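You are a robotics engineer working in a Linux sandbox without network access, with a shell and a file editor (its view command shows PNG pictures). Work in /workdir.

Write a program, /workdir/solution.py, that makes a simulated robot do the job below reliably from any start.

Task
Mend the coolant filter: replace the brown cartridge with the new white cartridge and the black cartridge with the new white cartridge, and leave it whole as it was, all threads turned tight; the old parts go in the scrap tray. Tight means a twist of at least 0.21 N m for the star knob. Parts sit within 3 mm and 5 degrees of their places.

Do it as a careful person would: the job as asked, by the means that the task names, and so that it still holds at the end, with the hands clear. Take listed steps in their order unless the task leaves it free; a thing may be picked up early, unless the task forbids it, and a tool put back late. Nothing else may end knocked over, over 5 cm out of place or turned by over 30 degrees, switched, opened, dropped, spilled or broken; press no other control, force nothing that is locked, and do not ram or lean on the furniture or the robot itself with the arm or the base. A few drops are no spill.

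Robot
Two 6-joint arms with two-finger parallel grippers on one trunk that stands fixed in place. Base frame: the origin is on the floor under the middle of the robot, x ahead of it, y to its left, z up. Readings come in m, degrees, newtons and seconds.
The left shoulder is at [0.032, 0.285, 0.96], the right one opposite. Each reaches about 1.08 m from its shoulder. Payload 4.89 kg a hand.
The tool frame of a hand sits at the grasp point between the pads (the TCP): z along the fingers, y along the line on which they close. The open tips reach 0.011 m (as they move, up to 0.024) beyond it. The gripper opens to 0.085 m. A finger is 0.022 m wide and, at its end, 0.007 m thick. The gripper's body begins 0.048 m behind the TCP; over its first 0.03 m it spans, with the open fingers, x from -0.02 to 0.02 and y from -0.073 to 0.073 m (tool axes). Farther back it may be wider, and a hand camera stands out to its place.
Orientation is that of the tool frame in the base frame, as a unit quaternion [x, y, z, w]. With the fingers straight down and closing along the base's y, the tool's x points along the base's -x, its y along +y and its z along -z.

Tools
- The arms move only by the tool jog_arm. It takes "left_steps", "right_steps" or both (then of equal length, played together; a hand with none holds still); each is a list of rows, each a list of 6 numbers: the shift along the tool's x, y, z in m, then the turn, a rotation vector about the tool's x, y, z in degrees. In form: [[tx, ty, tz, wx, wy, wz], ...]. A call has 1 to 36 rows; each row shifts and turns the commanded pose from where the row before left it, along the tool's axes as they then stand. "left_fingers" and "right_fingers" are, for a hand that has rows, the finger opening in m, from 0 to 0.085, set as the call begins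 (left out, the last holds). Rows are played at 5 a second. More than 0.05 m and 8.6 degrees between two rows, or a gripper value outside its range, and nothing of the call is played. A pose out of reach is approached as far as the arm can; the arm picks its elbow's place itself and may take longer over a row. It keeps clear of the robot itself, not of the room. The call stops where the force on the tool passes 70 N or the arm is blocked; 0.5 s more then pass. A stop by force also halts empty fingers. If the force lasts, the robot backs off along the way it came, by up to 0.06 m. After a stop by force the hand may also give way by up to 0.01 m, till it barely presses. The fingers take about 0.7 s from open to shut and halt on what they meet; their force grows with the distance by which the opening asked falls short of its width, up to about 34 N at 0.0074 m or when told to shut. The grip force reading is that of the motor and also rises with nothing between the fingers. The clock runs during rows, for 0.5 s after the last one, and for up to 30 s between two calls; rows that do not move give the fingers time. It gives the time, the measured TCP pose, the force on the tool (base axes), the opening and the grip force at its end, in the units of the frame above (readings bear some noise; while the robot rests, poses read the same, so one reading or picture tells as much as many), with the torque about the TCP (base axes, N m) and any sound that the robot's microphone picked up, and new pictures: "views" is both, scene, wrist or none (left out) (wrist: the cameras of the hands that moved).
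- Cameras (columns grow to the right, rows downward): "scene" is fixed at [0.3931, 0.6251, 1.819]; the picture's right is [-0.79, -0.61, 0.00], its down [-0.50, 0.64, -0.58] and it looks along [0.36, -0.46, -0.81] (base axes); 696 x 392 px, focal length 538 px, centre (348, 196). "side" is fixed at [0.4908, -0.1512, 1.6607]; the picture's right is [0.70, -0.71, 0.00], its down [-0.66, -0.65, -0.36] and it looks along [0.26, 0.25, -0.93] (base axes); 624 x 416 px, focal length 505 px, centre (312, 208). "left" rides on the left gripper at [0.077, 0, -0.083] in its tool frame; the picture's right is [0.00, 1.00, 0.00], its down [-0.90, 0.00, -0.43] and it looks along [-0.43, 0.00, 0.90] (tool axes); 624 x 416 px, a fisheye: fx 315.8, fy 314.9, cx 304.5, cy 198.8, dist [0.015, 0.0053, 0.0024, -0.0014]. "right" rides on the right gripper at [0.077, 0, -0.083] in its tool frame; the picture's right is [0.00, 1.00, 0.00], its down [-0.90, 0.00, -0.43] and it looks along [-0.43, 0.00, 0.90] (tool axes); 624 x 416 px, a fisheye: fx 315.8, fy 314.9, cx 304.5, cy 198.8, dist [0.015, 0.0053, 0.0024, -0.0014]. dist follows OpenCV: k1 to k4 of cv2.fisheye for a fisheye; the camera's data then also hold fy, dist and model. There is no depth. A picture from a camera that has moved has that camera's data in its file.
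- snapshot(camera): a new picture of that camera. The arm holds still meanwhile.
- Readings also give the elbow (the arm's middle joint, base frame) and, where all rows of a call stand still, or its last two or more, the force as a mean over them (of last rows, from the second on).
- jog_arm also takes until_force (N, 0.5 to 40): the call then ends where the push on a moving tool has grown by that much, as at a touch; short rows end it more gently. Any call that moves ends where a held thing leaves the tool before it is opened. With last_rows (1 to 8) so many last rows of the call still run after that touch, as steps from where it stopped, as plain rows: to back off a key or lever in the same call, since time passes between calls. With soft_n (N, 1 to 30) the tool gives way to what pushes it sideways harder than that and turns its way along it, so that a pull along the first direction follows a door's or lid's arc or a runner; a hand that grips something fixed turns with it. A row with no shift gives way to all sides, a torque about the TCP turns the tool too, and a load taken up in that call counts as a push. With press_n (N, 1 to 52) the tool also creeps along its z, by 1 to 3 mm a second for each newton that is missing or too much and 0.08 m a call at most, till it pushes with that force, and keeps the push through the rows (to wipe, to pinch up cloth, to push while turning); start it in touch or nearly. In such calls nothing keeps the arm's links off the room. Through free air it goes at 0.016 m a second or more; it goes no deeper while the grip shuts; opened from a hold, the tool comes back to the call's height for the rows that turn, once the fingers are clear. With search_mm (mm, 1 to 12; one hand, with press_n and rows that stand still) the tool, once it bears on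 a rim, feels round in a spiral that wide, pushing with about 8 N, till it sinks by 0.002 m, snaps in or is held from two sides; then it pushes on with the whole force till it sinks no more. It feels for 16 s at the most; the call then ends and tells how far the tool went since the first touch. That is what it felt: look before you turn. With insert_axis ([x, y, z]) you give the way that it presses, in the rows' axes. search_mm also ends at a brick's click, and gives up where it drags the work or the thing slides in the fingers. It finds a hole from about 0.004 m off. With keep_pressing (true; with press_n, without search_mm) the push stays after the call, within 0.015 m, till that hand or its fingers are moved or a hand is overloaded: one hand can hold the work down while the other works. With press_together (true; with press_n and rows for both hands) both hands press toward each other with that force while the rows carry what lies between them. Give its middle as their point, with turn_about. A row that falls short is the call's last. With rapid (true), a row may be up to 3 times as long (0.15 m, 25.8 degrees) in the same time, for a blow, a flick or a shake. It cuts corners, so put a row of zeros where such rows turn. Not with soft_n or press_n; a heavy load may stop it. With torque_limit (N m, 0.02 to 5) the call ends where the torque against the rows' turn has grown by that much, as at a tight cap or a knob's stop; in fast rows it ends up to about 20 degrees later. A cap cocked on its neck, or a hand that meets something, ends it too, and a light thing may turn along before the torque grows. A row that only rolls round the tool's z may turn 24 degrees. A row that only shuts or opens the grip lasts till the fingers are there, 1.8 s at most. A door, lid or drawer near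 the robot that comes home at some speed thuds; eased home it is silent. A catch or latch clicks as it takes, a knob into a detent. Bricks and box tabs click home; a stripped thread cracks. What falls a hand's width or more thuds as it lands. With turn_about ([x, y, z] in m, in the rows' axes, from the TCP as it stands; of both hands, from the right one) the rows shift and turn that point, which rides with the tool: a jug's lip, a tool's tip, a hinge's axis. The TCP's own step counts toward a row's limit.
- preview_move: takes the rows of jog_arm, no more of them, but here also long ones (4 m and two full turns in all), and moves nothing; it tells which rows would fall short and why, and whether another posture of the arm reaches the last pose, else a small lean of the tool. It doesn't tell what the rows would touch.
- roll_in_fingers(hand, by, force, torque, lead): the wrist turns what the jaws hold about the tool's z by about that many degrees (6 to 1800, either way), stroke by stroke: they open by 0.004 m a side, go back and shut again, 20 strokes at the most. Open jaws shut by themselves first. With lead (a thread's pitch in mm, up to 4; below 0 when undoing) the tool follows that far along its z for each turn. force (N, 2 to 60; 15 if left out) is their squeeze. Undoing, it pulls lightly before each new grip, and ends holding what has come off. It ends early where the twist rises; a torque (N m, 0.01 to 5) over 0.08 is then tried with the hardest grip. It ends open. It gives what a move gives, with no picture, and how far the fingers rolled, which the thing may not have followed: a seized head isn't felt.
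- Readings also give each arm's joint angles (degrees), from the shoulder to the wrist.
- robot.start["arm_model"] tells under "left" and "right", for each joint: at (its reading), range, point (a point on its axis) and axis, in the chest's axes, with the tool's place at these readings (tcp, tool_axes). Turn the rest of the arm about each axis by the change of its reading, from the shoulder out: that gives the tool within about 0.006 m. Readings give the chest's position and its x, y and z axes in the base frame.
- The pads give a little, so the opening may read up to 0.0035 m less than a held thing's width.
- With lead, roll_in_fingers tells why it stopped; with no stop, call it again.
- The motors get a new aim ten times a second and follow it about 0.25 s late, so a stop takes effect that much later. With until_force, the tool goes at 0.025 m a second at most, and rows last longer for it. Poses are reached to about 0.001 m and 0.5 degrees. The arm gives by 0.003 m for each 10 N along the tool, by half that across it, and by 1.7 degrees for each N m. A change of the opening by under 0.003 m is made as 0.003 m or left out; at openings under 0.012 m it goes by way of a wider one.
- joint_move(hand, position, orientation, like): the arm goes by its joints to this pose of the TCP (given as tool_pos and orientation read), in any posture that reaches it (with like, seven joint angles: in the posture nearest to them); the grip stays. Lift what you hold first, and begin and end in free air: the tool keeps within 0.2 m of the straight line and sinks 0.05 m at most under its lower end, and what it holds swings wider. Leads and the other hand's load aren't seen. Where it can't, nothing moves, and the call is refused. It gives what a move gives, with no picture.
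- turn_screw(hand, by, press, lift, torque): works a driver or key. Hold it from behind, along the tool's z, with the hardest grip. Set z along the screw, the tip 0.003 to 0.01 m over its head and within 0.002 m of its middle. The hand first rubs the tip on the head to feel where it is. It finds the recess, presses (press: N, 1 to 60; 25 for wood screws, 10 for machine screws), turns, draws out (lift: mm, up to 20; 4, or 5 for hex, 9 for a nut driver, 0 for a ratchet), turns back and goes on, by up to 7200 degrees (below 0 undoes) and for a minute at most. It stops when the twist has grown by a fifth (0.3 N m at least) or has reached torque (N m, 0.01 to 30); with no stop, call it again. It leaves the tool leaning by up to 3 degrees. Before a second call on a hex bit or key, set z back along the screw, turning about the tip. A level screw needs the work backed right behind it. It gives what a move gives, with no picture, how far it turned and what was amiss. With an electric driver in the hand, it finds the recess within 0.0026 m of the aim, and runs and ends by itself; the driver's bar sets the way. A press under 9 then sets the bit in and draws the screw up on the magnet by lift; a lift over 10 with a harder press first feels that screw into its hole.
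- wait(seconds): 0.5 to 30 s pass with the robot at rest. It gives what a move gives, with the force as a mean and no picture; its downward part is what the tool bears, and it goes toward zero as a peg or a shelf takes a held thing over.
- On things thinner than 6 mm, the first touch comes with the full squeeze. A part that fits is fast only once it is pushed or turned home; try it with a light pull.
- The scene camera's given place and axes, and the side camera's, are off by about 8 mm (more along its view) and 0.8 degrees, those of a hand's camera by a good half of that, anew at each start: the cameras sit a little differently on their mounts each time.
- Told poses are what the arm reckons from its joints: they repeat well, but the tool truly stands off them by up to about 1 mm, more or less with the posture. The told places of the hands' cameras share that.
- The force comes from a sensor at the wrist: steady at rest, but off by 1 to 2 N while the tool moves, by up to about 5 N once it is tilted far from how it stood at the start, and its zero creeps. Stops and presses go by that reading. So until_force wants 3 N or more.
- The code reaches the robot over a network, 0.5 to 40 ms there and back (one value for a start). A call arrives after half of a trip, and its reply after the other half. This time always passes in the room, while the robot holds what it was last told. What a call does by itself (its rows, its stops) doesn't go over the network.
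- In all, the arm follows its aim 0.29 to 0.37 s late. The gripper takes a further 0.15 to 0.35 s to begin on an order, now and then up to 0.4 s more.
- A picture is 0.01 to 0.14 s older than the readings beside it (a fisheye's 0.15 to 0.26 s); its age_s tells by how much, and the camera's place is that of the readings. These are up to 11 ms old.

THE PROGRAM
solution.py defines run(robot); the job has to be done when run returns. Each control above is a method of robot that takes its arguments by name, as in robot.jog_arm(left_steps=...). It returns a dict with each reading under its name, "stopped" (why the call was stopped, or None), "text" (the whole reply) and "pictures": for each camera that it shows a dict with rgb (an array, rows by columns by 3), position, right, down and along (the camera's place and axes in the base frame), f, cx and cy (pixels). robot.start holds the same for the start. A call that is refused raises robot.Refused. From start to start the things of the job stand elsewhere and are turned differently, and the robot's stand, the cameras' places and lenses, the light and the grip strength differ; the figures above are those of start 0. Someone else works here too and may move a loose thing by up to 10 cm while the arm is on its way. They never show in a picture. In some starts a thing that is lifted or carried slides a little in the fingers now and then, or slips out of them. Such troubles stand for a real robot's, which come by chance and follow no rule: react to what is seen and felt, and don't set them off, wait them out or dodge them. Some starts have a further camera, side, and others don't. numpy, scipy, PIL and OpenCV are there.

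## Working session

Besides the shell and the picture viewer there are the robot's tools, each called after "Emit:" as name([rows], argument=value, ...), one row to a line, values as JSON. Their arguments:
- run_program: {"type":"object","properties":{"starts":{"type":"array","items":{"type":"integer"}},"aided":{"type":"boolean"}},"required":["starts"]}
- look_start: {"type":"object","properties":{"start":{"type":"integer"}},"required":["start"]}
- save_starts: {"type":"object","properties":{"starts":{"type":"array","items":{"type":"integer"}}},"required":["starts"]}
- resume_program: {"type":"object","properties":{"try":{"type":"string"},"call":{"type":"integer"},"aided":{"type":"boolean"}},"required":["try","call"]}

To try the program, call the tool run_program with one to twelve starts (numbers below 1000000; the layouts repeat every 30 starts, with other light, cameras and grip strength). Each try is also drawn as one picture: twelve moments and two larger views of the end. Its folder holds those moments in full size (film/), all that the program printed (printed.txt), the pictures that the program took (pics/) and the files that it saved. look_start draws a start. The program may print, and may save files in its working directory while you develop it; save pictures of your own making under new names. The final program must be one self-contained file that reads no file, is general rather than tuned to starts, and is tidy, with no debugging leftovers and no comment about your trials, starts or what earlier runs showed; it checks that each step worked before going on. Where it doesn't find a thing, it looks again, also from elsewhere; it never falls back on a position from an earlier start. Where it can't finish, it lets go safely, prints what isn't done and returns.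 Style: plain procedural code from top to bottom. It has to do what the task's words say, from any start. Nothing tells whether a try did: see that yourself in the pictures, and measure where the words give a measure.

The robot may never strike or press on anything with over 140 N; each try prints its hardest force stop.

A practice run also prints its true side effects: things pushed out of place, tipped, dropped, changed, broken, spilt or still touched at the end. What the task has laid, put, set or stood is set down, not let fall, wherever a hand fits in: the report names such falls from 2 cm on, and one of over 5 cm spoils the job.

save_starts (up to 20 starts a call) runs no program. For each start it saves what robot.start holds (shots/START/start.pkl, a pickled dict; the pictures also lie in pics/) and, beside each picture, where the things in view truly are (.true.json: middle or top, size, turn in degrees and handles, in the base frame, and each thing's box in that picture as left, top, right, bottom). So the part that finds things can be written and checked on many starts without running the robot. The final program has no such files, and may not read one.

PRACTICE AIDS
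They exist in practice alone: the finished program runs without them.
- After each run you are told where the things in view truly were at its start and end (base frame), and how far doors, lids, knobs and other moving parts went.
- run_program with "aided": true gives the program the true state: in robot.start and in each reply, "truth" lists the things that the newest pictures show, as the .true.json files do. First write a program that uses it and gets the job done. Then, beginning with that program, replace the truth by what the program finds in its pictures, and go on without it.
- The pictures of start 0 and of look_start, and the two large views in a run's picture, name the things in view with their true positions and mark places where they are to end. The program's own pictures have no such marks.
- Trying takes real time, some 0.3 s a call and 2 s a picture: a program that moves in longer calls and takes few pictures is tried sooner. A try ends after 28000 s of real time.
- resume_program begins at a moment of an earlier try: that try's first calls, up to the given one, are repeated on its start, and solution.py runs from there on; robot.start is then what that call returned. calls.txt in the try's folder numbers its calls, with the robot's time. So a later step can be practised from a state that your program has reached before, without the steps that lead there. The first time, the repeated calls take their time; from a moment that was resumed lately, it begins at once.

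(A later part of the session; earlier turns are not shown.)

```bash
cd /workdir; wc -l src/*; grep -n "screw_on" runs/014_start3/log.txt; tail -n 100 runs/014_start3/log.txt | head -62 | cut -c1-260
```

```text
   55 src/a_head.py
  128 src/b_shapes.py
  133 src/c_pictures.py
  130 src/d_search.py
  113 src/e_arms.py
  122 src/f_table.py
  159 src/g_look.py
  210 src/h_handle.py
  209 src/i_job.py
 1259 total
189: 534.0 c261  > screw_on first knob [-0.0720 0.0000 0.0920 y0.0 t0.0]
218: 637.8 c301  > screw_on second knob [0.0720 0.0000 0.0920 y0.0 t0.0]
277:    screw_on(knob, seat)
282:  File "solution.py", line 1214, in screw_on
 554.6 c273 . < carry = (r:0.0277:[0.0006 -0.0001 0.0399 y-120.1 t179.8],[0.7703 0.0087 0.8319 y-34.4 t0.0]) [0.7714 0.0084 0.8612 y-33.7 t0.3] ERR [-0.7  0.4 -1.3] Ty86.0 Tt0 q 0.56 cpu0.5
 556.1 c274 .  pull right = 0.1300  q cpu0.0
 556.1 c274 . > insert first knob r:0.0277:[0.0006 -0.0001 0.0399 y-120.1 t179.8] [0.7703 0.0087 0.8389 y-34.4 t0.0] 0.0070
 558.9 c276 .. r 8 {'until_force': 4} [0.7706 0.0083 0.8788 y-154.3 t179.8] F [1.1, -1.0, -0.7] Tz 0.0 w 0.0276 stopped in row 7 (right hand): the force on the tool changed by as much as was asked; the commanded 
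 558.9 c276 ..  lower right 0.0173 = 0.0040  q cpu0.0
 558.9 c276 . < insert = True [0.7714 0.0084 0.8612 y-33.7 t0.3] ERR [-0.7  0.4 -1.3] Ty86.0 Tt0 q cpu0.0
 564.5 c278 . r 13 {'press_n': 3} [0.7704 0.0077 0.8774 y52.4 t179.9] F [-0.6, -2.1, 3.9] Tz 0.04 w 0.0316 
 573.8 c280 . r 17 {'torque_limit': 0.12} [0.7705 0.0077 0.8744 y51.4 t179.9] F [1.0, -2.8, -0.1] Tz 0.03 w 0.0316 
 583.0 c282 . r 17 {'torque_limit': 0.12} [0.7704 0.0079 0.8732 y51.7 t179.9] F [0.7, -2.8, -0.1] Tz 0.03 w 0.0316 
 592.8 c284 . r 17 {'torque_limit': 0.12} [0.7704 0.0076 0.8716 y51.7 t179.7] F [0.3, -2.6, 0.2] Tz 0.04 w 0.0316 
 603.4 c286 . r 17 {'torque_limit': 0.12} [0.7704 0.0078 0.8710 y51.6 t179.9] F [0.9, -3.2, 2.2] Tz 0.02 w 0.0316 
 613.5 c288 . r 17 {'torque_limit': 0.12} [0.7705 0.0078 0.8692 y51.4 t179.9] F [-0.2, -2.6, 0.2] Tz 0.04 w 0.0316 
 622.5 c290 . r 17 {'torque_limit': 0.12} [0.7705 0.0079 0.8687 y51.6 t179.9] F [0.6, -2.7, 2.3] Tz 0.04 w 0.0316 
 629.7 c292 . r 17 {'torque_limit': 0.12} [0.7710 0.0075 0.8678 y-79.1 t179.8] F [1.0, -3.4, 0.8] Tz -0.09 w 0.0312 stopped in row 9 (right hand): the torque grew by the amount asked; the commanded pose is now the me
 629.7 c292 . > tighten right
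 634.5 c298 . < tighten = 0.4300  q cpu0.0
 637.0 c300 . > is_seated first knob [-0.0720 0.0000 0.0920 y0.0 t0.0] right
 637.8 c301 ..  confirm housing (v36) = True [0.7101 0.0489 0.7399 y146.0 t0.0] ERR [-0.9 -0.1 -0.1] Ty-34.0 Tt0 q 0.56 cpu0.2
 637.8 c301 . < is_seated = True [0.7700 0.0087 0.8312 y4.8 t0.2] ERR [-0.9  0.6 -1.3] Ty65.0 Tt0 q 0.56 0.52 cpu0.4
 637.8 c301  > screw_on second knob [0.0720 0.0000 0.0920 y0.0 t0.0]
 637.8 c301 .  plan second knob <24> = (l:0.0277:[-0.0000 0.0000 0.0396 y180.0 t180.0],[0.6504 0.0892 0.8319 y-19.0 t0.0])  q cpu0.1
 637.8 c301 . > take second knob l:0.0277:[-0.0000 0.0000 0.0396 y180.0 t180.0]
 644.3 c304 ..  confirm second knob (v37) = True [0.6514 0.2092 0.7397 y-14.7 t0.0] ERR [-0.6  0.2  0.2] Ty105.0 Tt0 q 0.55 cpu0.0
 647.2 c306 .. l 6 {'until_force': 6} [0.6518 0.2095 0.7792 y165.4 t179.6] F [-0.3, 0.0, -0.5] Tz 0.01 w 0.0456 
 649.2 c307 . < take = True [0.6514 0.2092 0.7397 y-14.7 t0.0] ERR [-0.6  0.2  0.2] Ty105.0 Tt0 q 0.55 cpu0.1
 649.2 c307 . > carry second knob l:0.0277:[-0.0000 0.0000 0.0396 y180.0 t180.0] housing  3 0.0290
 649.2 c307 ..  plan second knob <24> = (l:0.0277:[-0.0000 0.0000 0.0396 y180.0 t180.0],[0.6504 0.0892 0.8319 y-19.0 t0.0])  q cpu0.0
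 652.9 c309 ..  grip_as_seen second knob l:0.0277:[-0.0000 0.0000 0.0396 y180.0 t180.0] = l:0.0277:[0.0001 0.0009 0.0396 y179.9 t179.9] [0.6498 0.0873 0.8599 y-19.0 t0.2] ERR [-0.3  0.3 -0.6] Ty101.0 Tt0 q 0.62 0.58 0.19 0.18 cpu0.1
 652.9 c309 ..  confirm housing (v38) = True [0.7106 0.0489 0.7399 y146.2 t0.0] ERR [-0.4 -0.1 -0.1] Ty-34.0 Tt0 q 0.55 cpu0.3
 652.9 c309 . < carry = (l:0.0277:[0.0001 0.0009 0.0396 y179.9 t179.9],[0.6507 0.0889 0.8319 y-18.8 t0.0]) [0.6498 0.0873 0.8599 y-19.0 t0.2] ERR [-0.3  0.3 -0.6] Ty101.0 Tt0 q 0.55 cpu0.6
 654.4 c310 .  pull left = 0.5300  q cpu0.0
 654.4 c310 . > insert second knob l:0.0277:[0.0001 0.0009 0.0396 y179.9 t179.9] [0.6507 0.0889 0.8389 y-18.8 t0.0] 0.0070
 658.7 c314 .. l 8 {'until_force': 4} [0.6510 0.0897 0.8792 y160.9 t179.8] F [-0.2, -0.5, 0.3] Tz -0.03 w 0.0276 stopped in row 7 (left hand): the force on the tool changed by as much as was asked; the commanded p
 658.7 c314 ..  lower left 0.0173 = 0.0047  q cpu0.0
 658.7 c314 . < insert = True [0.6498 0.0873 0.8599 y-19.0 t0.2] ERR [-0.3  0.3 -0.6] Ty101.0 Tt0 q cpu0.0
 664.4 c316 . l 13 {'press_n': 3} [0.6511 0.0892 0.8772 y13.0 t179.7] F [0.5, -2.6, 2.8] Tz 0.02 w 0.032 
 674.2 c318 . l 17 {'torque_limit': 0.12} [0.6508 0.0891 0.8742 y11.9 t179.7] F [-1.4, -2.3, -0.4] Tz 0.01 w 0.0316 
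 683.8 c320 . l 17 {'torque_limit': 0.12} [0.6510 0.0892 0.8730 y12.3 t179.8] F [1.5, -3.0, -0.7] Tz 0.02 w 0.0316 
 692.6 c322 . l 17 {'torque_limit': 0.12} [0.6510 0.0891 0.8717 y12.2 t179.8] F [1.5, -3.5, -0.2] Tz 0.04 w 0.0316 
 701.3 c324 . l 17 {'torque_limit': 0.12} [0.6515 0.0887 0.8706 y81.2 t179.7] F [0.7, -0.3, -0.5] Tz -0.04 w 0.0316 stopped in row 16 (left hand): the torque grew by the amount asked; the commanded pose is now the me
 701.3 c324 . > tighten left
 709.4 c334 . < tighten = 0.0200  q cpu0.0
 711.6 c336 . > is_seated second knob [0.0720 0.0000 0.0920 y0.0 t0.0] left
 712.4 c337 ..  confirm housing (v39) = True [0.7101 0.0487 0.7399 y146.3 t0.0] ERR [-0.9 -0.3 -0.1] Ty-34.0 Tt0 q 0.54 cpu0.2
 718.1 c339 ..  confirm housing (v40) = True [0.7101 0.0489 0.7400 y146.4 t0.0] ERR [-0.9 -0.1 -0. ] Ty-34.0 Tt0 q 0.61 cpu0.2
 718.1 c339 .. > find second knob
 729.6 c345 ...  confirm housing (v41,v42,v43) = True [0.7103 0.0487 0.7398 y146.4 t0.0] ERR [-0.7 -0.3 -0.2] Ty-34.0 Tt0 q 0.49 cpu0.6
 729.6 c345 ...  best_fit second knob <282757> = (0.6007,[0.6524 0.0873 0.8345 y153.9 t5.0])  q 0.60 0.68 0.52 0.42 cpu5.4
 729.6 c345 ... > inspect second knob [0.6524 0.0873 0.8345 y153.9 t5.0]
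 746.2 c349 ....  best_fit second knob <3000> = (0.6182,[0.6511 0.0890 0.8337 y154.1 t1.1])  q 0.62 0.61 0.41 cpu0.8
 746.2 c349 ... < inspect = True [0.6511 0.0890 0.8337 y154.1 t1.1] ERR [-0.2 -0.2 -0.9] Ty34.0 Tt0 q 0.62 0.61 0.41 cpu1.1
 746.2 c349 . < is_seated = True [0.6511 0.0890 0.8337 y154.1 t1.1] ERR [-0.2 -0.2 -0.9] Ty34.0 Tt0 q 0.62 0.61 0.41 cpu9.2
 746.2 c349 .  plan second knob <24> = (l:0.0277:[0.0000 -0.0000 0.0398 y-0.0 t180.0],[0.6504 0.0886 0.8318 y161.4 t0.0])  q cpu0.1
 746.2 c349 . > take second knob l:0.0277:[0.0000 -0.0000 0.0398 y-0.0 t180.0]
 750.2 c351 ..  confirm housing (v46) = True [0.7103 0.0489 0.7400 y146.3 t0.0] ERR [-0.7 -0.1 -0. ] Ty-34.0 Tt0 q 0.64 cpu0.2
 750.2 c351 ..  confirm second knob (v46) = True [0.6512 0.0890 0.8337 y153.9 t1.1] ERR [-0.  -0.2 -0.8] Ty34.0 Tt0 q 0.59 cpu0.1
 756.2 c357 .. l 5 {'until_force': 6} [0.6503 0.0882 0.8743 y154.0 t178.7] F [0.4, -0.3, 0.0] Tz 0.0 w 0.046 
 758.0 c358 . < take = True [0.6512 0.0890 0.8337 y153.9 t1.1] ERR [-0.  -0.2 -0.8] Ty34.0 Tt0 q 0.59 cpu0.4
 758.0 c358 . > carry second knob l:0.0277:[0.0000 -0.0000 0.0398 y-0.0 t180.0] housing  3 0.0290
 758.0 c358 ..  plan second knob <24> = (l:0.0277:[0.0000 -0.0000 0.0398 y-0.0 t180.0],[0.6503 0.0888 0.8320 y161.3 t0.0])  q cpu0.0
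 760.3 c360 ..  grip_as_seen second knob l:0.0277:[0.0000 -0.0000 0.0398 y-0.0 t180.0] = l:0.0277:[0.0011 -0.0009 0.0424 y0.0 t179.6] [0.6498 0.0881 0.8541 y161.1 t1.2] ERR [ 1.  -0.2 -2.4] Ty41.0 Tt8 q 0.30 0.34 0.21 0.22 cpu0.1
 760.3 c360 ..  best_fit housing <59634> = (0.2215,[0.6072 0.1138 0.7411 y90.2 t0.0])  q 0.22 0.15 0.21 0.22 cpu1.2
```

```bash
cd /workdir && ls && cat mk.sh && wc -l src/*.py && cat src/a_head.py src/b_shapes.py src/c_pictures.py
```

```text
__pycache__
dev
mk.sh
pics
runs
shots
solution.py
src
start0
tab.py
v
#!/bin/bash
# ./mk.sh            -> clean solution.py ;  ./mk.sh dev/log.py [more] -> with instrumentation
cd /workdir; cat src/*.py "$@" > solution.py; python3 -m py_compile solution.py && wc -l solution.py
   55 src/a_head.py
  128 src/b_shapes.py
  133 src/c_pictures.py
  130 src/d_search.py
  113 src/e_arms.py
  122 src/f_table.py
  159 src/g_look.py
  210 src/h_handle.py
  209 src/i_job.py
 1259 total
"""Replace both cartridges of the coolant filter, working from the wrist cameras and the wrist force."""
from collections import namedtuple
from functools import lru_cache

import cv2
import numpy as np
from scipy.spatial.transform import Rotation

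TABLE = 0.74
UP = np.array([0.0, 0.0, 1.0])


# ---------------------------------------------------------------- frames

def frame(place=(0, 0, 0), turn=(0, 0, 0)):
    """A 4 x 4 pose from a place (m) and a rotation vector (degrees)."""
    pose = np.eye(4)
    pose[:3, :3] = Rotation.from_rotvec(turn, degrees=True).as_matrix()
    pose[:3, 3] = place
    return pose


def apply(poses, points):
    """Points carried by one pose, or by each of many."""
    places = poses[:3, 3] if poses.ndim == 2 else poses[..., None, :3, 3]
    return points @ np.swapaxes(poses[..., :3, :3], -1, -2) + places


def nudged(pose, change):
    """The pose shifted (m) and turned about its own origin (degrees), both in base axes."""
    result = frame(pose[:3, 3] + change[:3], change[3:])
    result[:3, :3] = result[:3, :3] @ pose[:3, :3]
    return result


def lifted(pose, height):
    return frame(height * UP) @ pose


def unit(vectors):
    return vectors / (np.linalg.norm(vectors, axis=-1, keepdims=True) + 1e-12)


def heading(pose):
    return np.degrees(np.arctan2(pose[1, 0], pose[0, 0]))


def tilt(poses):
    return np.degrees(np.arccos(np.clip(poses[..., 2, 2], -1, 1)))


def gap(pose, other):
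    return np.linalg.norm((pose - other)[:3, 3])


# ---------------------------------------------------------------- shapes of the parts

Solid = namedtuple('Solid', 'x half_x half_y corner low high lobes wall ends side')


def slab(length, width, corner, low, high, ends=None, side=None, x=0.0, lobes=0.0, wall=0.0):
    """An upright prism with rounded corners, given in mm, with the colours of its ends and of its side."""
    return Solid(*(v / 1000 for v in (x, length / 2, width / 2, corner, low, high, lobes, wall)), ends, side)


def disc(diameter, low, high, ends=None, side=None, **more):
    return slab(diameter, diameter, diameter / 2, low, high, ends, side, **more)


def pair(diameter, low, high, x):
    return disc(diameter, low, high, x=-x), disc(diameter, low, high, x=x)


def cartridge_shape(cap, pleats):
    return disc(40.7, 0, 61, cap, pleats), disc(42, 61, 64, cap), disc(15.7, 64, 82, cap)


def mounted(shape, seat):
    """A shape as it stands on a seat of a larger thing."""
    return tuple(s._replace(x=s.x + seat[0, 3], low=s.low + seat[2, 3], high=s.high + seat[2, 3]) for s in shape)


HOUSING = (slab(200.3, 110.2, 8, 0, 10, 'black'), slab(170, 58, 10, 10, 82, 'teal', 'teal'),
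           *pair(8, 82, 106, 72), *pair(50, 82, 82, 32))
LID = (slab(170, 58, 10, 0, 10, 'metal'), *pair(34, 10, 23.3, 32), *pair(30, 26, 26, 32), *pair(10, 10, 10, 72))
KNOB = (disc(16, 0, 19.8, 'brass', 'brass'), disc(32, 19.8, 29.6, 'black', 'black', lobes=3.6))
STAND = (slab(149.5, 80, 6, 0, 17.5, 'black'),)
TRAY = (slab(173.5, 123.5, 9.5, 6, 6, 'orange'), slab(179.5, 129.5, 12.5, 0, 36.5, side='orange', wall=3))
WHITE, BROWN, BLACK = (cartridge_shape(*c) for c in (('white', 'grey'), ('brown', 'umber'), ('black', 'black')))

LID_SEAT = frame((0, 0, 0.082))
KNOB_SEATS = [frame((x, 0, 0.092)) for x in (-0.072, 0.072)]
BORES = [frame((x, 0, 0.018)) for x in (-0.032, 0.032)]
SOCKETS = [frame((x, 0, 0.007)) for x in (-0.038, 0.038)]
TRAY_FLOOR, STUD_HEIGHT, PITCH = 0.006, 0.014, 0.00125
CLOSED_HOUSING = HOUSING + mounted(LID, LID_SEAT)
FULL_STAND = STAND + mounted(WHITE, SOCKETS[0]) + mounted(WHITE, SOCKETS[1])


@lru_cache(None)
def rim(solid):
    """Evenly spaced points round a solid, and their outward normals."""
    angle = np.linspace(0, 2 * np.pi, 400, endpoint=False) + np.pi / 400
    way = np.c_[np.cos(angle), np.sin(angle)]
    radius = solid.corner - solid.lobes * np.sin(3 * angle) ** 2
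    ring = way * radius[:, None] + np.sign(way) * [solid.half_x - solid.corner, solid.half_y - solid.corner]
    ring = np.r_[ring, ring[:1]] + [solid.x, 0]
    run = np.r_[0, np.cumsum(np.linalg.norm(np.diff(ring, axis=0), axis=1))]
    count = 60 if solid.lobes else int(np.clip(run[-1] / 0.003, 24, 130))
    points = np.c_[[np.interp(np.arange(count) * run[-1] / count, run, ring[:, k]) for k in (0, 1)]].T
    along = unit(np.roll(points, -1, 0) - np.roll(points, 1, 0))
    return np.c_[points, np.zeros(count)], np.c_[along[:, 1], -along[:, 0], np.zeros(count)]


def corners(solid):
    ring = rim(solid)[0]
    return np.r_[ring + solid.low * UP, ring + solid.high * UP]


@lru_cache(None)
def hull_of(shape):
    """A sparse set of points that bound the shape."""
    return np.concatenate([corners(s)[::3] for s in shape if s.high > s.low])


def distance_to(shape, points):
    """Signed distance from points, given in the shape's frame, to the shape."""
    nearest = np.full(points.shape[:-1], np.inf)
    for s in shape:
        dx = np.abs(points[..., 0] - s.x) - s.half_x + s.corner
        dy = np.abs(points[..., 1]) - s.half_y + s.corner
        side = np.hypot(np.maximum(dx, 0), np.maximum(dy, 0)) + np.minimum(np.maximum(dx, dy), 0) - s.corner
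        side = np.maximum(side, -side - s.wall) if s.wall else side
        end = np.maximum(s.low - points[..., 2], points[..., 2] - s.high)
        nearest = np.minimum(nearest, np.maximum(side + 0.7 * s.lobes, end))
    return nearest


def in_sight(points, eye, blockers):
    """Which points the eye sees past the blockers, a list of (shape, pose)."""
    rays = points[:, None] + unit(eye - points)[:, None] * np.r_[0.0012, 0.003:0.11:0.004][:, None]
    seen = np.ones(len(points), bool)
    for shape, pose in blockers:
        seen &= distance_to(shape, apply(np.linalg.inv(pose), rays)).min(1) > -0.0004
    return seen


def outline(shape, eye):
    """The edge points that face an eye, with their directions, all in the shape's frame."""
    points, ways = [], []
    for s in shape:
        ring, normal = rim(s)
        facing = np.sum((eye - ring) * normal, 1)
        for level, open_end in {s.low: eye[2] < s.low, s.high: eye[2] > s.high}.items():
            keep = (facing > 0) | open_end
            points.append(ring[keep] + level * UP)
            ways.append(np.cross(UP, normal[keep]))
        levels = np.arange(s.low + 0.002, s.high - 0.001, 0.003)
        for k in np.flatnonzero((facing * np.roll(facing, 1) < 0)):
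            points.append(ring[k if abs(facing[k]) < abs(facing[k - 1]) else k - 1] + levels[:, None] * UP)
            ways.append(np.tile(UP, (len(levels), 1)))
    return np.concatenate(points), np.concatenate(ways)


def faces(shape, eye):
    """Points on the coloured faces that are turned to an eye, with the names of their colours."""
    points, colours = [], []
    for s in shape:
        ring, normal = (a[::3] for a in rim(s))
        if s.ends:
            level = s.high if eye[2] > (s.low + s.high) / 2 else s.low
            for share in (0.25, 0.6):
                points.append(ring - normal * min(share * s.half_x, share * s.half_y) + level * UP)
                colours += [s.ends] * len(ring)
        if s.side:
            keep = np.sum(unit((eye - ring) * [1, 1, 0]) * normal, 1) > 0.4
            keep &= np.abs(unit(eye - ring)[:, 2]) < 0.97
            for share in (0.2, 0.5, 0.8):
                points.append(ring[keep] + (s.low + share * (s.high - s.low)) * UP)
                colours += [s.side] * int(keep.sum())
    return np.concatenate(points), np.array(colours)


# ---------------------------------------------------------------- pictures

mount = {'left': np.eye(4), 'right': np.eye(4)}


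def camera_of(view):
    return view['camera'] @ mount[view['hand']]


def project(view, points, camera=None):
    """Pixels of base-frame points in a fisheye picture."""
    camera = camera_of(view) if camera is None else camera
    local = (points - camera[:3, 3].astype(points.dtype)) @ camera[:3, :3].astype(points.dtype)
    radius = np.hypot(local[..., 0], local[..., 1]) + 1e-9
    angle = np.minimum(np.arctan2(radius, local[..., 2]), 1.5)
    square, (k1, k2, k3, k4) = angle * angle, view['dist']
    scale = angle * (1 + square * (k1 + square * (k2 + square * (k3 + square * k4)))) / radius
    return local[..., :2] * scale[..., None] * view['focal'] + view['centre']


def sample(image, pixels):
    """Interpolated values at a two-dimensional array of pixels; zero outside the picture."""
    return cv2.remap(image, pixels.astype(np.float32), None, cv2.INTER_LINEAR)


def fingertip(opening):
    """How far the fingertips reach beyond the TCP."""
    return np.sqrt(0.05715 ** 2 - (opening / 2 - 0.005) ** 2) - 0.0329


def finger_mask(view, tool, opening):
    """1 where the picture shows the room, 0 where it shows the gripper or the lens's rim."""
    clear = np.zeros(view['rgb'].shape[:2], np.uint8)
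    cv2.circle(clear, view['centre'].astype(int), 340, 1, -1)
    clear[:3] = clear[-3:] = clear[:, :3] = clear[:, -3:] = 0
    inner, tip = opening / 2, fingertip(opening)
    pad = [(0.011, inner, inner + 0.008, tip), (0.011, inner, inner + 0.014, tip - 0.036)]
    lever = [(0.012, inner + 0.004, inner + 0.026, tip - 0.036), (0.02, 0.008, 0.07, -0.062)]
    palm = [(0.034, 0.0, 0.07, -0.062), (0.0, 0.0, 0.07, -0.045)]
    for side in (-1, 1):
        for piece in (pad, lever, palm):
            points = np.array([(sx * x, side * y, z) for x, *ys, z in piece for y in ys for sx in (-1, 1)])
            chords = points[:, None, None] + (points[None] - points[:, None])[:, :, None] * [[0], [0.25], [0.5]]
            pixels = project(view, apply(tool, chords.reshape(-1, 3)))
            cv2.fillConvexPoly(clear, cv2.convexHull(pixels.astype(np.int32)), 0)
    return cv2.erode(clear, np.ones((5, 5), np.uint8)).astype(np.float32)


def make_view(hand, picture, tool, opening):
    """A picture with its camera, its colours relative to the table's, and its gradients."""
    camera = np.eye(4)
    camera[:3, :3] = Rotation.from_matrix(np.c_[picture['right'], picture['down'], picture['along']]).as_matrix()
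    camera[:3, 3] = picture['position']
    view = {'hand': hand, 'camera': camera, 'rgb': np.asarray(picture['rgb']), 'dist': [float(k) for k in picture['dist']],
            'focal': np.float32([picture['f'], picture['fy']]), 'centre': np.float32([picture['cx'], picture['cy']])}
    view['clear'] = finger_mask(view, tool, opening)
    smooth = cv2.GaussianBlur(view['rgb'].astype(np.float32), (0, 0), 0.9)
    shown = smooth[::4, ::4][view['clear'][::4, ::4] > 0]
    shown = shown[np.ptp(shown, axis=1) < 0.25 * shown.max(1)]
    low, high = np.percentile(shown.sum(1), [60, 85])
    table = np.median(shown[(shown.sum(1) >= low) & (shown.sum(1) <= high)], axis=0)
    view['colour'] = smooth / table
    view['slope'] = [cv2.Sobel(view['colour'], cv2.CV_32F, k, 1 - k, scale=1 / 8) for k in (1, 0)]
    return view


# ---------------------------------------------------------------- fitting a shape to pictures

def seen_edges(view, shape, pose, others):
    """The shape's edge points (in its own frame) that a picture should show, with their normals in the picture."""
    eye = camera_of(view)[:3, 3]
    points, ways = outline(shape, apply(np.linalg.inv(pose), eye))
    pixels = project(view, apply(pose, points))
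    along = project(view, apply(pose, points + 0.001 * ways)) - pixels
    keep = (sample(view['clear'], pixels[None])[0] > 0.9) & (np.linalg.norm(along, axis=1) > 0.2)
    keep[keep] = in_sight(apply(pose, points[keep]), eye, [(shape, pose), *others])
    return points[keep], unit(along[keep][:, ::-1] * [1, -1])


def match_edges(view, pixels, normals, reach):
    """Offset along each normal to the likeliest edge within reach (px), and that edge's weight from 0 to 1."""
    offsets = np.arange(-reach - 1, reach + 1.1, 0.5)
    line = pixels[:, None] + normals[:, None] * offsets[:, None]
    gx, gy = (sample(slope, line) for slope in view['slope'])
    nx, ny = normals[:, :1, None], normals[:, 1:, None]
    across = np.linalg.norm(gx * nx + gy * ny, axis=2)
    strength = (across - 0.7 * np.linalg.norm(gy * nx - gx * ny, axis=2)) * sample(view['clear'], line)
    before, middle, after = across[:, :-2], across[:, 1:-1], across[:, 2:]
    weight = np.clip(strength[:, 1:-1] - 0.006, 0, None) * ((middle > before) & (middle >= after))
    weight = weight / (weight + 0.015)
    best = np.argmax(weight * np.exp(-(offsets[1:-1] / reach) ** 2), axis=1)
    pick = np.arange(len(best)), best
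    fine = (before[pick] - after[pick]) / np.minimum(before[pick] - 2 * middle[pick] + after[pick], -1e-9) / 4
    return offsets[1:-1][best] + np.clip(fine, -0.5, 0.5), weight[pick]


def refine(shape, pose, views, freedom, others=(), reaches=(8, 5, 3, 2, 2), calibrate=False):
    """Move a pose till the shape's edges lie on the pictures' edges.

    freedom is the expected error of the pose (three shifts in m, three turns in degrees). With calibrate, the
    mount of the camera is fitted as well.
    """
    spread = np.r_[freedom, [0.005] * 3 + [0.5] * 3] if calibrate else np.array(freedom, float)
    total = np.zeros(len(spread))
    for reach in reaches:
        slopes, offsets, weights = [], [], []
        for view in views:
            points, normals = seen_edges(view, shape, pose, others)
            if len(points) < 5:
                continue
            pixels = project(view, apply(pose, points))
            columns = []
            for change in np.diag(spread) * 0.01:
                camera = camera_of(view) @ frame(change[6:9], change[9:]) if calibrate else None
                moved = project(view, apply(nudged(pose, change[:6]), points), camera)
                columns.append(np.sum((moved - pixels) * normals, 1) / 0.01)
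            offset, weight = match_edges(view, pixels, normals, reach)
            slopes.append(np.array(columns).T), offsets.append(offset), weights.append(weight)
        if not slopes:
            break
        slopes, offsets, weights = np.concatenate(slopes), np.concatenate(offsets), np.concatenate(weights)
        step = np.zeros(len(spread))
        for width in np.geomspace(reach, 0.25 * reach, 6):
            trust = weights / (1 + ((offsets - slopes @ step) / width) ** 2) ** 2 / 2
            step = np.linalg.solve((slopes.T * trust) @ slopes + np.eye(len(spread)), (slopes.T * trust) @ offsets - total)
        total += step
        change = step * spread
        pose = nudged(pose, change[:6])
        if calibrate:
            mount[views[0]['hand']] = mount[views[0]['hand']] @ frame(change[6:9], change[9:])
    return pose
```

```bash
cd /workdir && cat src/d_search.py src/e_arms.py src/f_table.py
```

```text
# ---------------------------------------------------------------- searching for a shape

# Ranges of log brightness, red minus green and green minus blue, all relative to the table top.
COLOURS = {'black': ((-4.0, -0.55), (-0.08, 0.08), (-0.10, 0.06)), 'metal': ((-0.5, 1.0), (-0.05, 0.05), (-0.07, 0.03)),
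           'brass': ((-1.5, 0.4), (0.08, 0.32), (0.18, 0.70)), 'teal': ((-1.7, 0.1), (-0.90, -0.25), (-0.20, 0.05)),
           'grey': ((-1.1, -0.15), (-0.03, 0.07), (-0.04, 0.06)), 'white': ((-0.1, 1.0), (-0.03, 0.06), (-0.03, 0.05)),
           'orange': ((-1.3, 0.3), (0.55, 1.30), (0.18, 0.60)), 'brown': ((-1.3, -0.2), (0.17, 0.45), (0.12, 0.38)),
           'umber': ((-2.8, -0.8), (0.10, 0.58), (0.04, 0.32))}
EDGE_SAMPLES, FACE_SAMPLES = 48, 24


def colour_match(colour, name):
    """From 0 to 1, how well colours fit the named one."""
    light = colour.mean(-1)
    traits = np.log(light + 0.05), *np.moveaxis(-np.diff(colour) / (light[..., None] + 0.15), -1, 0)
    miss = sum((np.maximum(np.maximum(low - trait, trait - high), 0) / slack) ** 2
               for trait, (low, high), slack in zip(traits, COLOURS[name], (0.2, 0.05, 0.05)))
    return np.exp(-miss)


def evidence(view):
    """A stack of maps: nearness to an edge for eight directions, then the match to each colour."""
    if 'evidence' not in view:
        gx, gy = view['slope']
        double = cv2.GaussianBlur(np.dstack([(gx * gx - gy * gy).sum(2), 2 * (gx * gy).sum(2)]), (0, 0), 1.2)
        size = np.linalg.norm(double, axis=2)
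        strength = np.clip(np.sqrt(size) - 0.006, 0, None)
        strength = strength / (strength + 0.02) * view['clear']
        maps = []
        for angle in np.arange(8) * np.pi / 4:
            aligned = np.clip(double @ np.float32([np.cos(angle), np.sin(angle)]) / (size + 1e-9), 0, None) ** 2
            near = cv2.GaussianBlur(cv2.dilate(strength * aligned, np.ones((3, 3))), (0, 0), 1.5)
            maps.append(near - 0.7 * cv2.GaussianBlur(near, (0, 0), 9))
        maps += [colour_match(view['colour'], name) - 0.5 for name in COLOURS]
        view['evidence'] = (np.array(maps) * view['clear']).astype(np.float16)
    return view['evidence']


def middle_of(shape):
    return UP * max(s.high for s in shape) / 2


@lru_cache(None)
def aspects(shape):
    """For directions all round the shape, samples of its visible edges and faces as seen from there."""
    height = np.linspace(1, -1, 200)
    turn = np.arange(200) * 2.39996
    directions = np.c_[np.sqrt(1 - height ** 2) * np.cos(turn), np.sqrt(1 - height ** 2) * np.sin(turn), height]
    shuffle, rows = np.random.default_rng(0), []
    for eye in middle_of(shape) + 0.25 * directions:
        row = []
        for (points, data), count in (outline(shape, eye), EDGE_SAMPLES), (faces(shape, eye), FACE_SAMPLES):
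            seen = in_sight(points, eye, [(shape, np.eye(4))])
            seen = np.flatnonzero(seen | ~seen.any())
            pick = shuffle.permutation(seen[np.linspace(0, len(seen) - 1, count).astype(int)])
            row += [points[pick].astype(np.float32), data[pick]]
        rows.append(row)
    edges, ways, spots, names = (np.array(column) for column in zip(*rows))
    return directions, edges, (edges + 0.002 * ways).astype(np.float32), spots, 8 + np.vectorize([*COLOURS].index)(names)


def rough_score(shape, poses, views, share):
    """How well each of many poses explains the pictures, judged by a share of the shape's samples."""
    directions, edges, ahead, spots, layers = aspects(shape)
    n, m = int(EDGE_SAMPLES * share), int(FACE_SAMPLES * share)
    table = np.concatenate([edges[:, :n], ahead[:, :n], spots[:, :m]], axis=1)
    total, count = np.zeros(len(poses)), np.full(len(poses), 0.5 * (n + m))
    for view in views:
        maps = evidence(view)
        for first in range(0, len(poses), 4000):
            part = slice(first, first + 4000)
            turns, places = poses[part, :3, :3].astype(np.float32), poses[part, None, :3, 3].astype(np.float32)
            aspect = np.argmax((((camera_of(view)[:3, 3] - places) @ turns)[:, 0] - middle_of(shape)) @ directions.T, 1)
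            pixels = project(view, table[aspect] @ turns.transpose(0, 2, 1) + places)
            along = pixels[:, n:2 * n] - pixels[:, :n]
            bins = np.rint(np.arctan2(-along[..., 0], along[..., 1]) * 8 / np.pi).astype(int) % 8
            at = np.clip(np.c_['1', pixels[:, :n], pixels[:, 2 * n:]] + 0.5, 0, np.array(maps.shape[:0:-1]) - 1).astype(int)
            values = maps[np.c_[bins, layers[aspect, :m]], at[..., 1], at[..., 0]].astype(np.float32)
            total[part] += values[:, :n].sum(1) + 0.8 * values[:, n:].sum(1)
            count[part] += view['clear'][at[..., 1], at[..., 0]].sum(1)
    return total / count


def quality(shape, pose, views, others=()):
    """From 0 to 1: the share of the shape's edges that the pictures show, times that of its colours."""
    edges, colours = [np.zeros(10)], [np.zeros(4)]
    for view in views:
        points, normals = seen_edges(view, shape, pose, others)
        if len(points):
            offset, weight = match_edges(view, project(view, apply(pose, points)), normals, 3)
            edges.append(np.minimum(2 * weight, 1) * np.exp(-(offset / 1.2) ** 2))
        eye = camera_of(view)[:3, 3]
        points, names = faces(shape, apply(np.linalg.inv(pose), eye))
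        pixels = project(view, apply(pose, points))[None]
        seen = in_sight(apply(pose, points), eye, [(shape, pose), *others]) & (sample(view['clear'], pixels)[0] > 0.9)
        colours += [colour_match(sample(view['colour'], pixels)[0, seen & (names == name)], name) for name in set(names)]
    return np.concatenate(edges).mean() * np.concatenate(colours).mean()


def best_distinct(poses, scores, count, apart):
    """Indices of the best poses that differ from each other in place or in the way up."""
    order, chosen = np.argsort(-scores), []
    while len(order) and len(chosen) < count:
        chosen.append(order[0])
        change = poses[order] - poses[order[0]]
        order = order[np.linalg.norm(change[:, :3, 3], axis=1) / apart + np.linalg.norm(change[:, :3, 2], axis=1) > 1]
    return chosen


def search(shape, poses, views, freedom, others=()):
    """The best fits of a shape that start from the given poses, as a list of (quality, pose), best first."""
    for share in (0.25, 1.0):
        scores = rough_score(shape, poses, views, share)
        keep = np.argsort(-scores)[:max(500, len(poses) // 30)]
        poses, scores = poses[keep], scores[keep]
    chance, seeds, marks = np.random.default_rng(0), [], []
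    for pose in poses[best_distinct(poses, scores, 24, 0.012)]:
        for scale in (1.0, 0.7, 0.5, 0.3):
            changes = chance.normal(size=(120, 6)) * freedom * scale * (np.arange(120) > 0)[:, None]
            trials = np.tile(pose, (120, 1, 1))
            trials[:, :3, :3] = Rotation.from_rotvec(changes[:, 3:], degrees=True).as_matrix() @ pose[:3, :3]
            trials[:, :3, 3] += changes[:, :3] + (pose[:3, :3] - trials[:, :3, :3]) @ middle_of(shape)
            scores = rough_score(shape, trials, views, 1.0)
            pose = trials[np.argmax(scores)]
        seeds.append(pose), marks.append(scores.max())
    seeds = np.array(seeds)
    fits = [refine(shape, pose, views, freedom, others, (5, 3, 2)) for pose in seeds[best_distinct(seeds, np.array(marks), 6, 0.008)]]
    return sorted(((quality(shape, pose, views, others), pose) for pose in fits), key=lambda fit: -fit[0])


# ---------------------------------------------------------------- moving the arms

class Trouble(Exception):
    """The job cannot go on."""


link = {}
HANDS = ('left', 'right')
STILL = [0.0] * 6
FULL_STRETCH, FULL_ROLL = 0.8145, 160


def reading(hand, name):
    return link['reply'][f'{hand}_{name}']


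def tool(hand):
    return frame(reading(hand, 'tool_pos'), Rotation.from_quat(reading(hand, 'orientation')).as_rotvec(degrees=True))


def posture(hand, poses):
    """For tool poses: the arm's stretch (m), the wrist's roll (degrees) and the normal of the arm's plane."""
    side, way = 1 if hand == 'left' else -1, poses[..., :3, 2]
    wrist = poses[..., :3, 3] - 0.242 * way - [0.06, 0.42 * side, 0.96]
    swing = np.arctan2(wrist[..., 1], wrist[..., 0]) + side * np.arcsin(0.134 / np.hypot(wrist[..., 0], wrist[..., 1]))
    normal = np.stack([-np.sin(swing), np.cos(swing), 0 * swing], -1)
    outward = unit(np.cross(way, normal))
    span = wrist - 0.1 * outward
    stretch = np.linalg.norm(np.cross(span, normal), axis=-1)
    roll = np.arctan2(-np.sum(outward * poses[..., :3, 1], -1), -np.sum(outward * poses[..., :3, 0], -1))
    return stretch, np.degrees(roll), normal


def pointing(hand, place, way, roll):
    """The tool pose at a place, with the fingers pointing a given way and the wrist at a given roll."""
    pose = frame(place)
    pose[:3, 2] = unit(way)
    normal = posture(hand, pose)[2]
    pose[:3, 0] = unit(np.cross(normal, way))
    pose[:3, 1] = np.cross(pose[:3, 2], pose[:3, 0])
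    return pose @ frame(turn=(0, 0, -roll))


def within_reach(hand, pose):
    """The pose, leaned outward about the TCP as far as the arm needs."""
    for _ in range(100):
        stretch, _, normal = posture(hand, pose)
        if stretch <= FULL_STRETCH:
            break
        pose = nudged(pose, np.r_[0, 0, 0, -normal / 2])
    return pose


def row_between(start, end):
    step = np.linalg.inv(start) @ end
    return [*step[:3, 3].tolist(), *Rotation.from_matrix(step[:3, :3]).as_rotvec(degrees=True).tolist()]


def play(hand, rows, fingers=None, **options):
    """Play rows on one arm. Returns why they were stopped, or None."""
    if fingers is not None:
        options[f'{hand}_fingers'] = float(fingers)
    for first in range(0, len(rows), 36):
        link['reply'] = link['robot'].jog_arm(**{f'{hand}_steps': rows[first:first + 36]}, **options)
        if link['reply']['stopped']:
            break
    return link['reply']['stopped']


def line(hand, start, end, count):
    """Poses along a straight line that never roll the wrist across its stop."""
    first, last = posture(hand, np.array([start, end]))[1]
    blends = [(start + share * (end - start), first + share * (last - first)) for share in np.linspace(0, 1, count + 1)]
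    return [pointing(hand, blend[:3, 3], blend[:3, 2], roll) for blend, roll in blends]


def move(hand, poses, pace=0.04, **options):
    """Go through poses in straight lines, at most pace (m) in a row."""
    rows, start = [], tool(hand)
    for end in poses:
        count = max(1, int(np.ceil(np.linalg.norm((end - start)[:3, 3]) / pace)))
        while True:
            path = line(hand, start, end, count)
            leg = [row_between(a, b) for a, b in zip(path, path[1:])]
            turn = np.linalg.norm(np.array(leg)[:, 3:], axis=1).max()
            if turn < 8.4:
                break
            count = int(np.ceil(count * turn / 8.3))
        rows += leg + [STILL]
        start = end
    return play(hand, rows[:-1], **options)


def shift(hand, offset, pace=0.03, **options):
    """Shift the tool by an offset in base axes, without turning it."""
    count = max(1, int(np.ceil(np.linalg.norm(offset) / pace)))
    return play(hand, [[*(offset @ tool(hand)[:3, :3] / count).tolist(), 0.0, 0.0, 0.0]] * count, **options)


def twist(hand, degrees, rise=0.0, pause=0, **options):
    """Roll the tool (anticlockwise from above is positive) while it rises, after a pause of some rows."""
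    count = max(1, int(np.ceil(abs(degrees) / 23.5)))
    return play(hand, [STILL] * pause + [[0.0, 0.0, -rise / count, 0.0, 0.0, -float(degrees) / count]] * count, **options)


def set_fingers(hand, opening):
    play(hand, [STILL], fingers=opening)


def rest():
    link['reply'] = link['robot'].wait(seconds=0.5)


# ---------------------------------------------------------------- what stands where on the table

KNOBS, WHITES = ('first knob', 'second knob'), ('first white cartridge', 'second white cartridge')
SHAPES = {'housing': HOUSING, 'tray': TRAY, 'stand': STAND, 'lid': LID, 'brown cartridge': BROWN, 'black cartridge': BLACK,
          **dict.fromkeys(KNOBS, KNOB), **dict.fromkeys(WHITES, WHITE)}
CELL, MAP_ORIGIN, MAP_SIZE = 0.0025, np.array([0.35, -0.65]), (360, 520)
MAP_POINTS = np.dstack([*(np.indices(MAP_SIZE) * CELL + MAP_ORIGIN[:, None, None]), np.full(MAP_SIZE, TABLE)])
where = {}
bare = np.zeros(MAP_SIZE, bool)


def others(*names):
    return [(SHAPES[name], pose) for name, pose in where.items() if name not in names]


def cells(points):
    index = np.clip(np.rint((points[..., :2] - MAP_ORIGIN) / CELL), 0, np.array(MAP_SIZE) - 1).astype(np.int32)
    return index[..., 0], index[..., 1]


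def height_map(things, margin=0.0):
    """The height of the things' tops over each cell of the table, widened by a margin."""
    heights = np.full(MAP_SIZE, TABLE, np.float32)
    for shape, pose in things:
        for solid in shape:
            points, layer = apply(pose, corners(solid)), np.zeros_like(heights)
            hull = cv2.convexHull(np.c_[cells(points)[::-1]])
            if solid.wall:
                cv2.polylines(layer, [hull], True, points[:, 2].max())
            else:
                cv2.fillConvexPoly(layer, hull, points[:, 2].max())
            heights = np.maximum(heights, layer)
    return cv2.dilate(heights, cv2.getStructuringElement(cv2.MORPH_ELLIPSE, (2 * round(margin / CELL) + 1,) * 2))


def sunk(heights, poses, points):
    """For each pose, how far the points that it carries reach under the height map."""
    points = apply(poses, points)
    return (heights[cells(points)] - points[..., 2]).max(-1)


def note_bare_table(view):
    """Mark the cells that a picture shows as bare or as covered; those that it does not show stay as they were."""
    shown = view['clear'].copy()
    for shape, pose in others():
        for solid in shape:
            cv2.fillConvexPoly(shown, cv2.convexHull(project(view, apply(pose, corners(solid))).astype(np.int32)), 0)
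    colour = cv2.GaussianBlur(view['colour'], (0, 0), 1.5)
    light = colour.mean(2)
    steep = np.hypot(*np.gradient(light)) / (light + 0.1)
    plain = (steep < 0.014) & (light > 0.55) & (np.ptp(colour, axis=2) < 0.15 * light)
    pixels = project(view, MAP_POINTS)
    rays = unit(camera_of(view)[:3, 3] - MAP_POINTS)
    known = (sample(cv2.erode(shown, np.ones((15, 15))), pixels) > 0.9) & (rays[..., 2] > 0.5)
    bare[known] = sample(cv2.erode(plain.astype(np.float32), np.ones((3, 3))), pixels)[known] > 0.9


def free_places(name, turns):
    """Poses for a part on the bare table, and their costs: near is good, as is room to things and to the table's rim."""
    round_things = height_map(others(), 0.03) > TABLE + 0.001
    _, patches = cv2.connectedComponents(cv2.morphologyEx(np.uint8(bare), cv2.MORPH_OPEN, np.ones((5, 5))), connectivity=4)
    contact = np.bincount(patches[round_things], minlength=patches.max() + 1)
    table = (patches > 0) & (contact[patches] > 100)
    table = cv2.morphologyEx(np.uint8(table | round_things), cv2.MORPH_CLOSE, np.ones((5, 5)))
    to_rim = cv2.distanceTransform(table, cv2.DIST_L2, 5) * CELL
    to_things = cv2.distanceTransform(np.uint8(height_map(others(name)) < TABLE + 0.001), cv2.DIST_L2, 5) * CELL
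    poses = laid_out(name, turns, where[name][:3, 3], 0.4, 0.02, [])
    footprint = cells(apply(poses, hull_of(SHAPES[name])))
    rim_room, room = to_rim[footprint].min(1), to_things[footprint].min(1)
    cost = np.linalg.norm((poses - where[name])[:, :2, 3], axis=1) - 2.5 * np.minimum(rim_room, 0.05) - 3 * np.minimum(room, 0.04)
    usable = (rim_room > 0.015) & (room > 0.025)
    return poses[usable].astype(float), 30 * cost[usable]


def stances(name, tilts, step=15):
    """Orientations of a thing at the given tilts, toward all sides, leaving out those that look alike."""
    shape = SHAPES[name]
    period = {KNOB: 60, WHITE: 1, BROWN: 1, BLACK: 1}.get(shape, 180)
    found = []
    for angle in tilts:
        level = angle in (0, 180)
        for side in range(0, period if level else 360, step):
            for spin in range(0, 1 if level else period, 30):
                found.append(frame(turn=side * UP) @ frame(turn=(0, angle, 0)) @ frame(turn=spin * UP))
    return np.array(found)


def laid_out(name, turns, middle, radius, spacing, things):
    """Each orientation at each grid point round the middle, let down onto the table or the things."""
    steps = np.arange(-(radius // spacing), radius // spacing + 1) * spacing
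    grid = np.stack(np.meshgrid(steps, steps), -1).reshape(-1, 2)
    grid = grid[np.linalg.norm(grid, axis=1) <= radius] + middle[:2]
    poses = np.tile(np.float32(turns), (len(grid), 1, 1, 1))
    poses[..., :3, 3] = np.c_[grid, np.zeros(len(grid))][:, None] - (turns[:, :3, :3] @ middle_of(SHAPES[name]))
    poses = poses.reshape(-1, 4, 4)
    heights, points = height_map(things), hull_of(SHAPES[name]).astype(np.float32)
    for first in range(0, len(poses), 20000):
        poses[first:first + 20000, 2, 3] += sunk(heights, poses[first:first + 20000], points)
    return poses


def rides_on(name, base):
    """Whether a part stands in or on the housing, the tray or the stand."""
    middle = apply(np.linalg.inv(where[base]) @ where[name], middle_of(SHAPES[name]))
    return name != base and (np.abs(middle[:2]) < [SHAPES[base][0].half_x, SHAPES[base][0].half_y]).all()


def relocate(name, pose):
    """Take note of a thing's pose; what rides on it goes along."""
    if name in ('housing', 'tray', 'stand') and name in where:
        for rider in [other for other in where if other not in ('housing', 'tray', 'stand') and rides_on(other, name)]:
            where[rider] = pose @ np.linalg.inv(where[name]) @ where[rider]
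    where[name] = pose


def sits_at(name, seat):
    """Whether a part is believed to be within 2.5 mm and 3 degrees of a seat of the housing."""
    pose, goal = where[name], where['housing'] @ seat
    askew = abs((heading(pose) - heading(goal) + 90) % 180 - 90) if name == 'lid' else 0
    return gap(pose, goal) < 0.0025 and max(tilt(pose), askew) < 3
```

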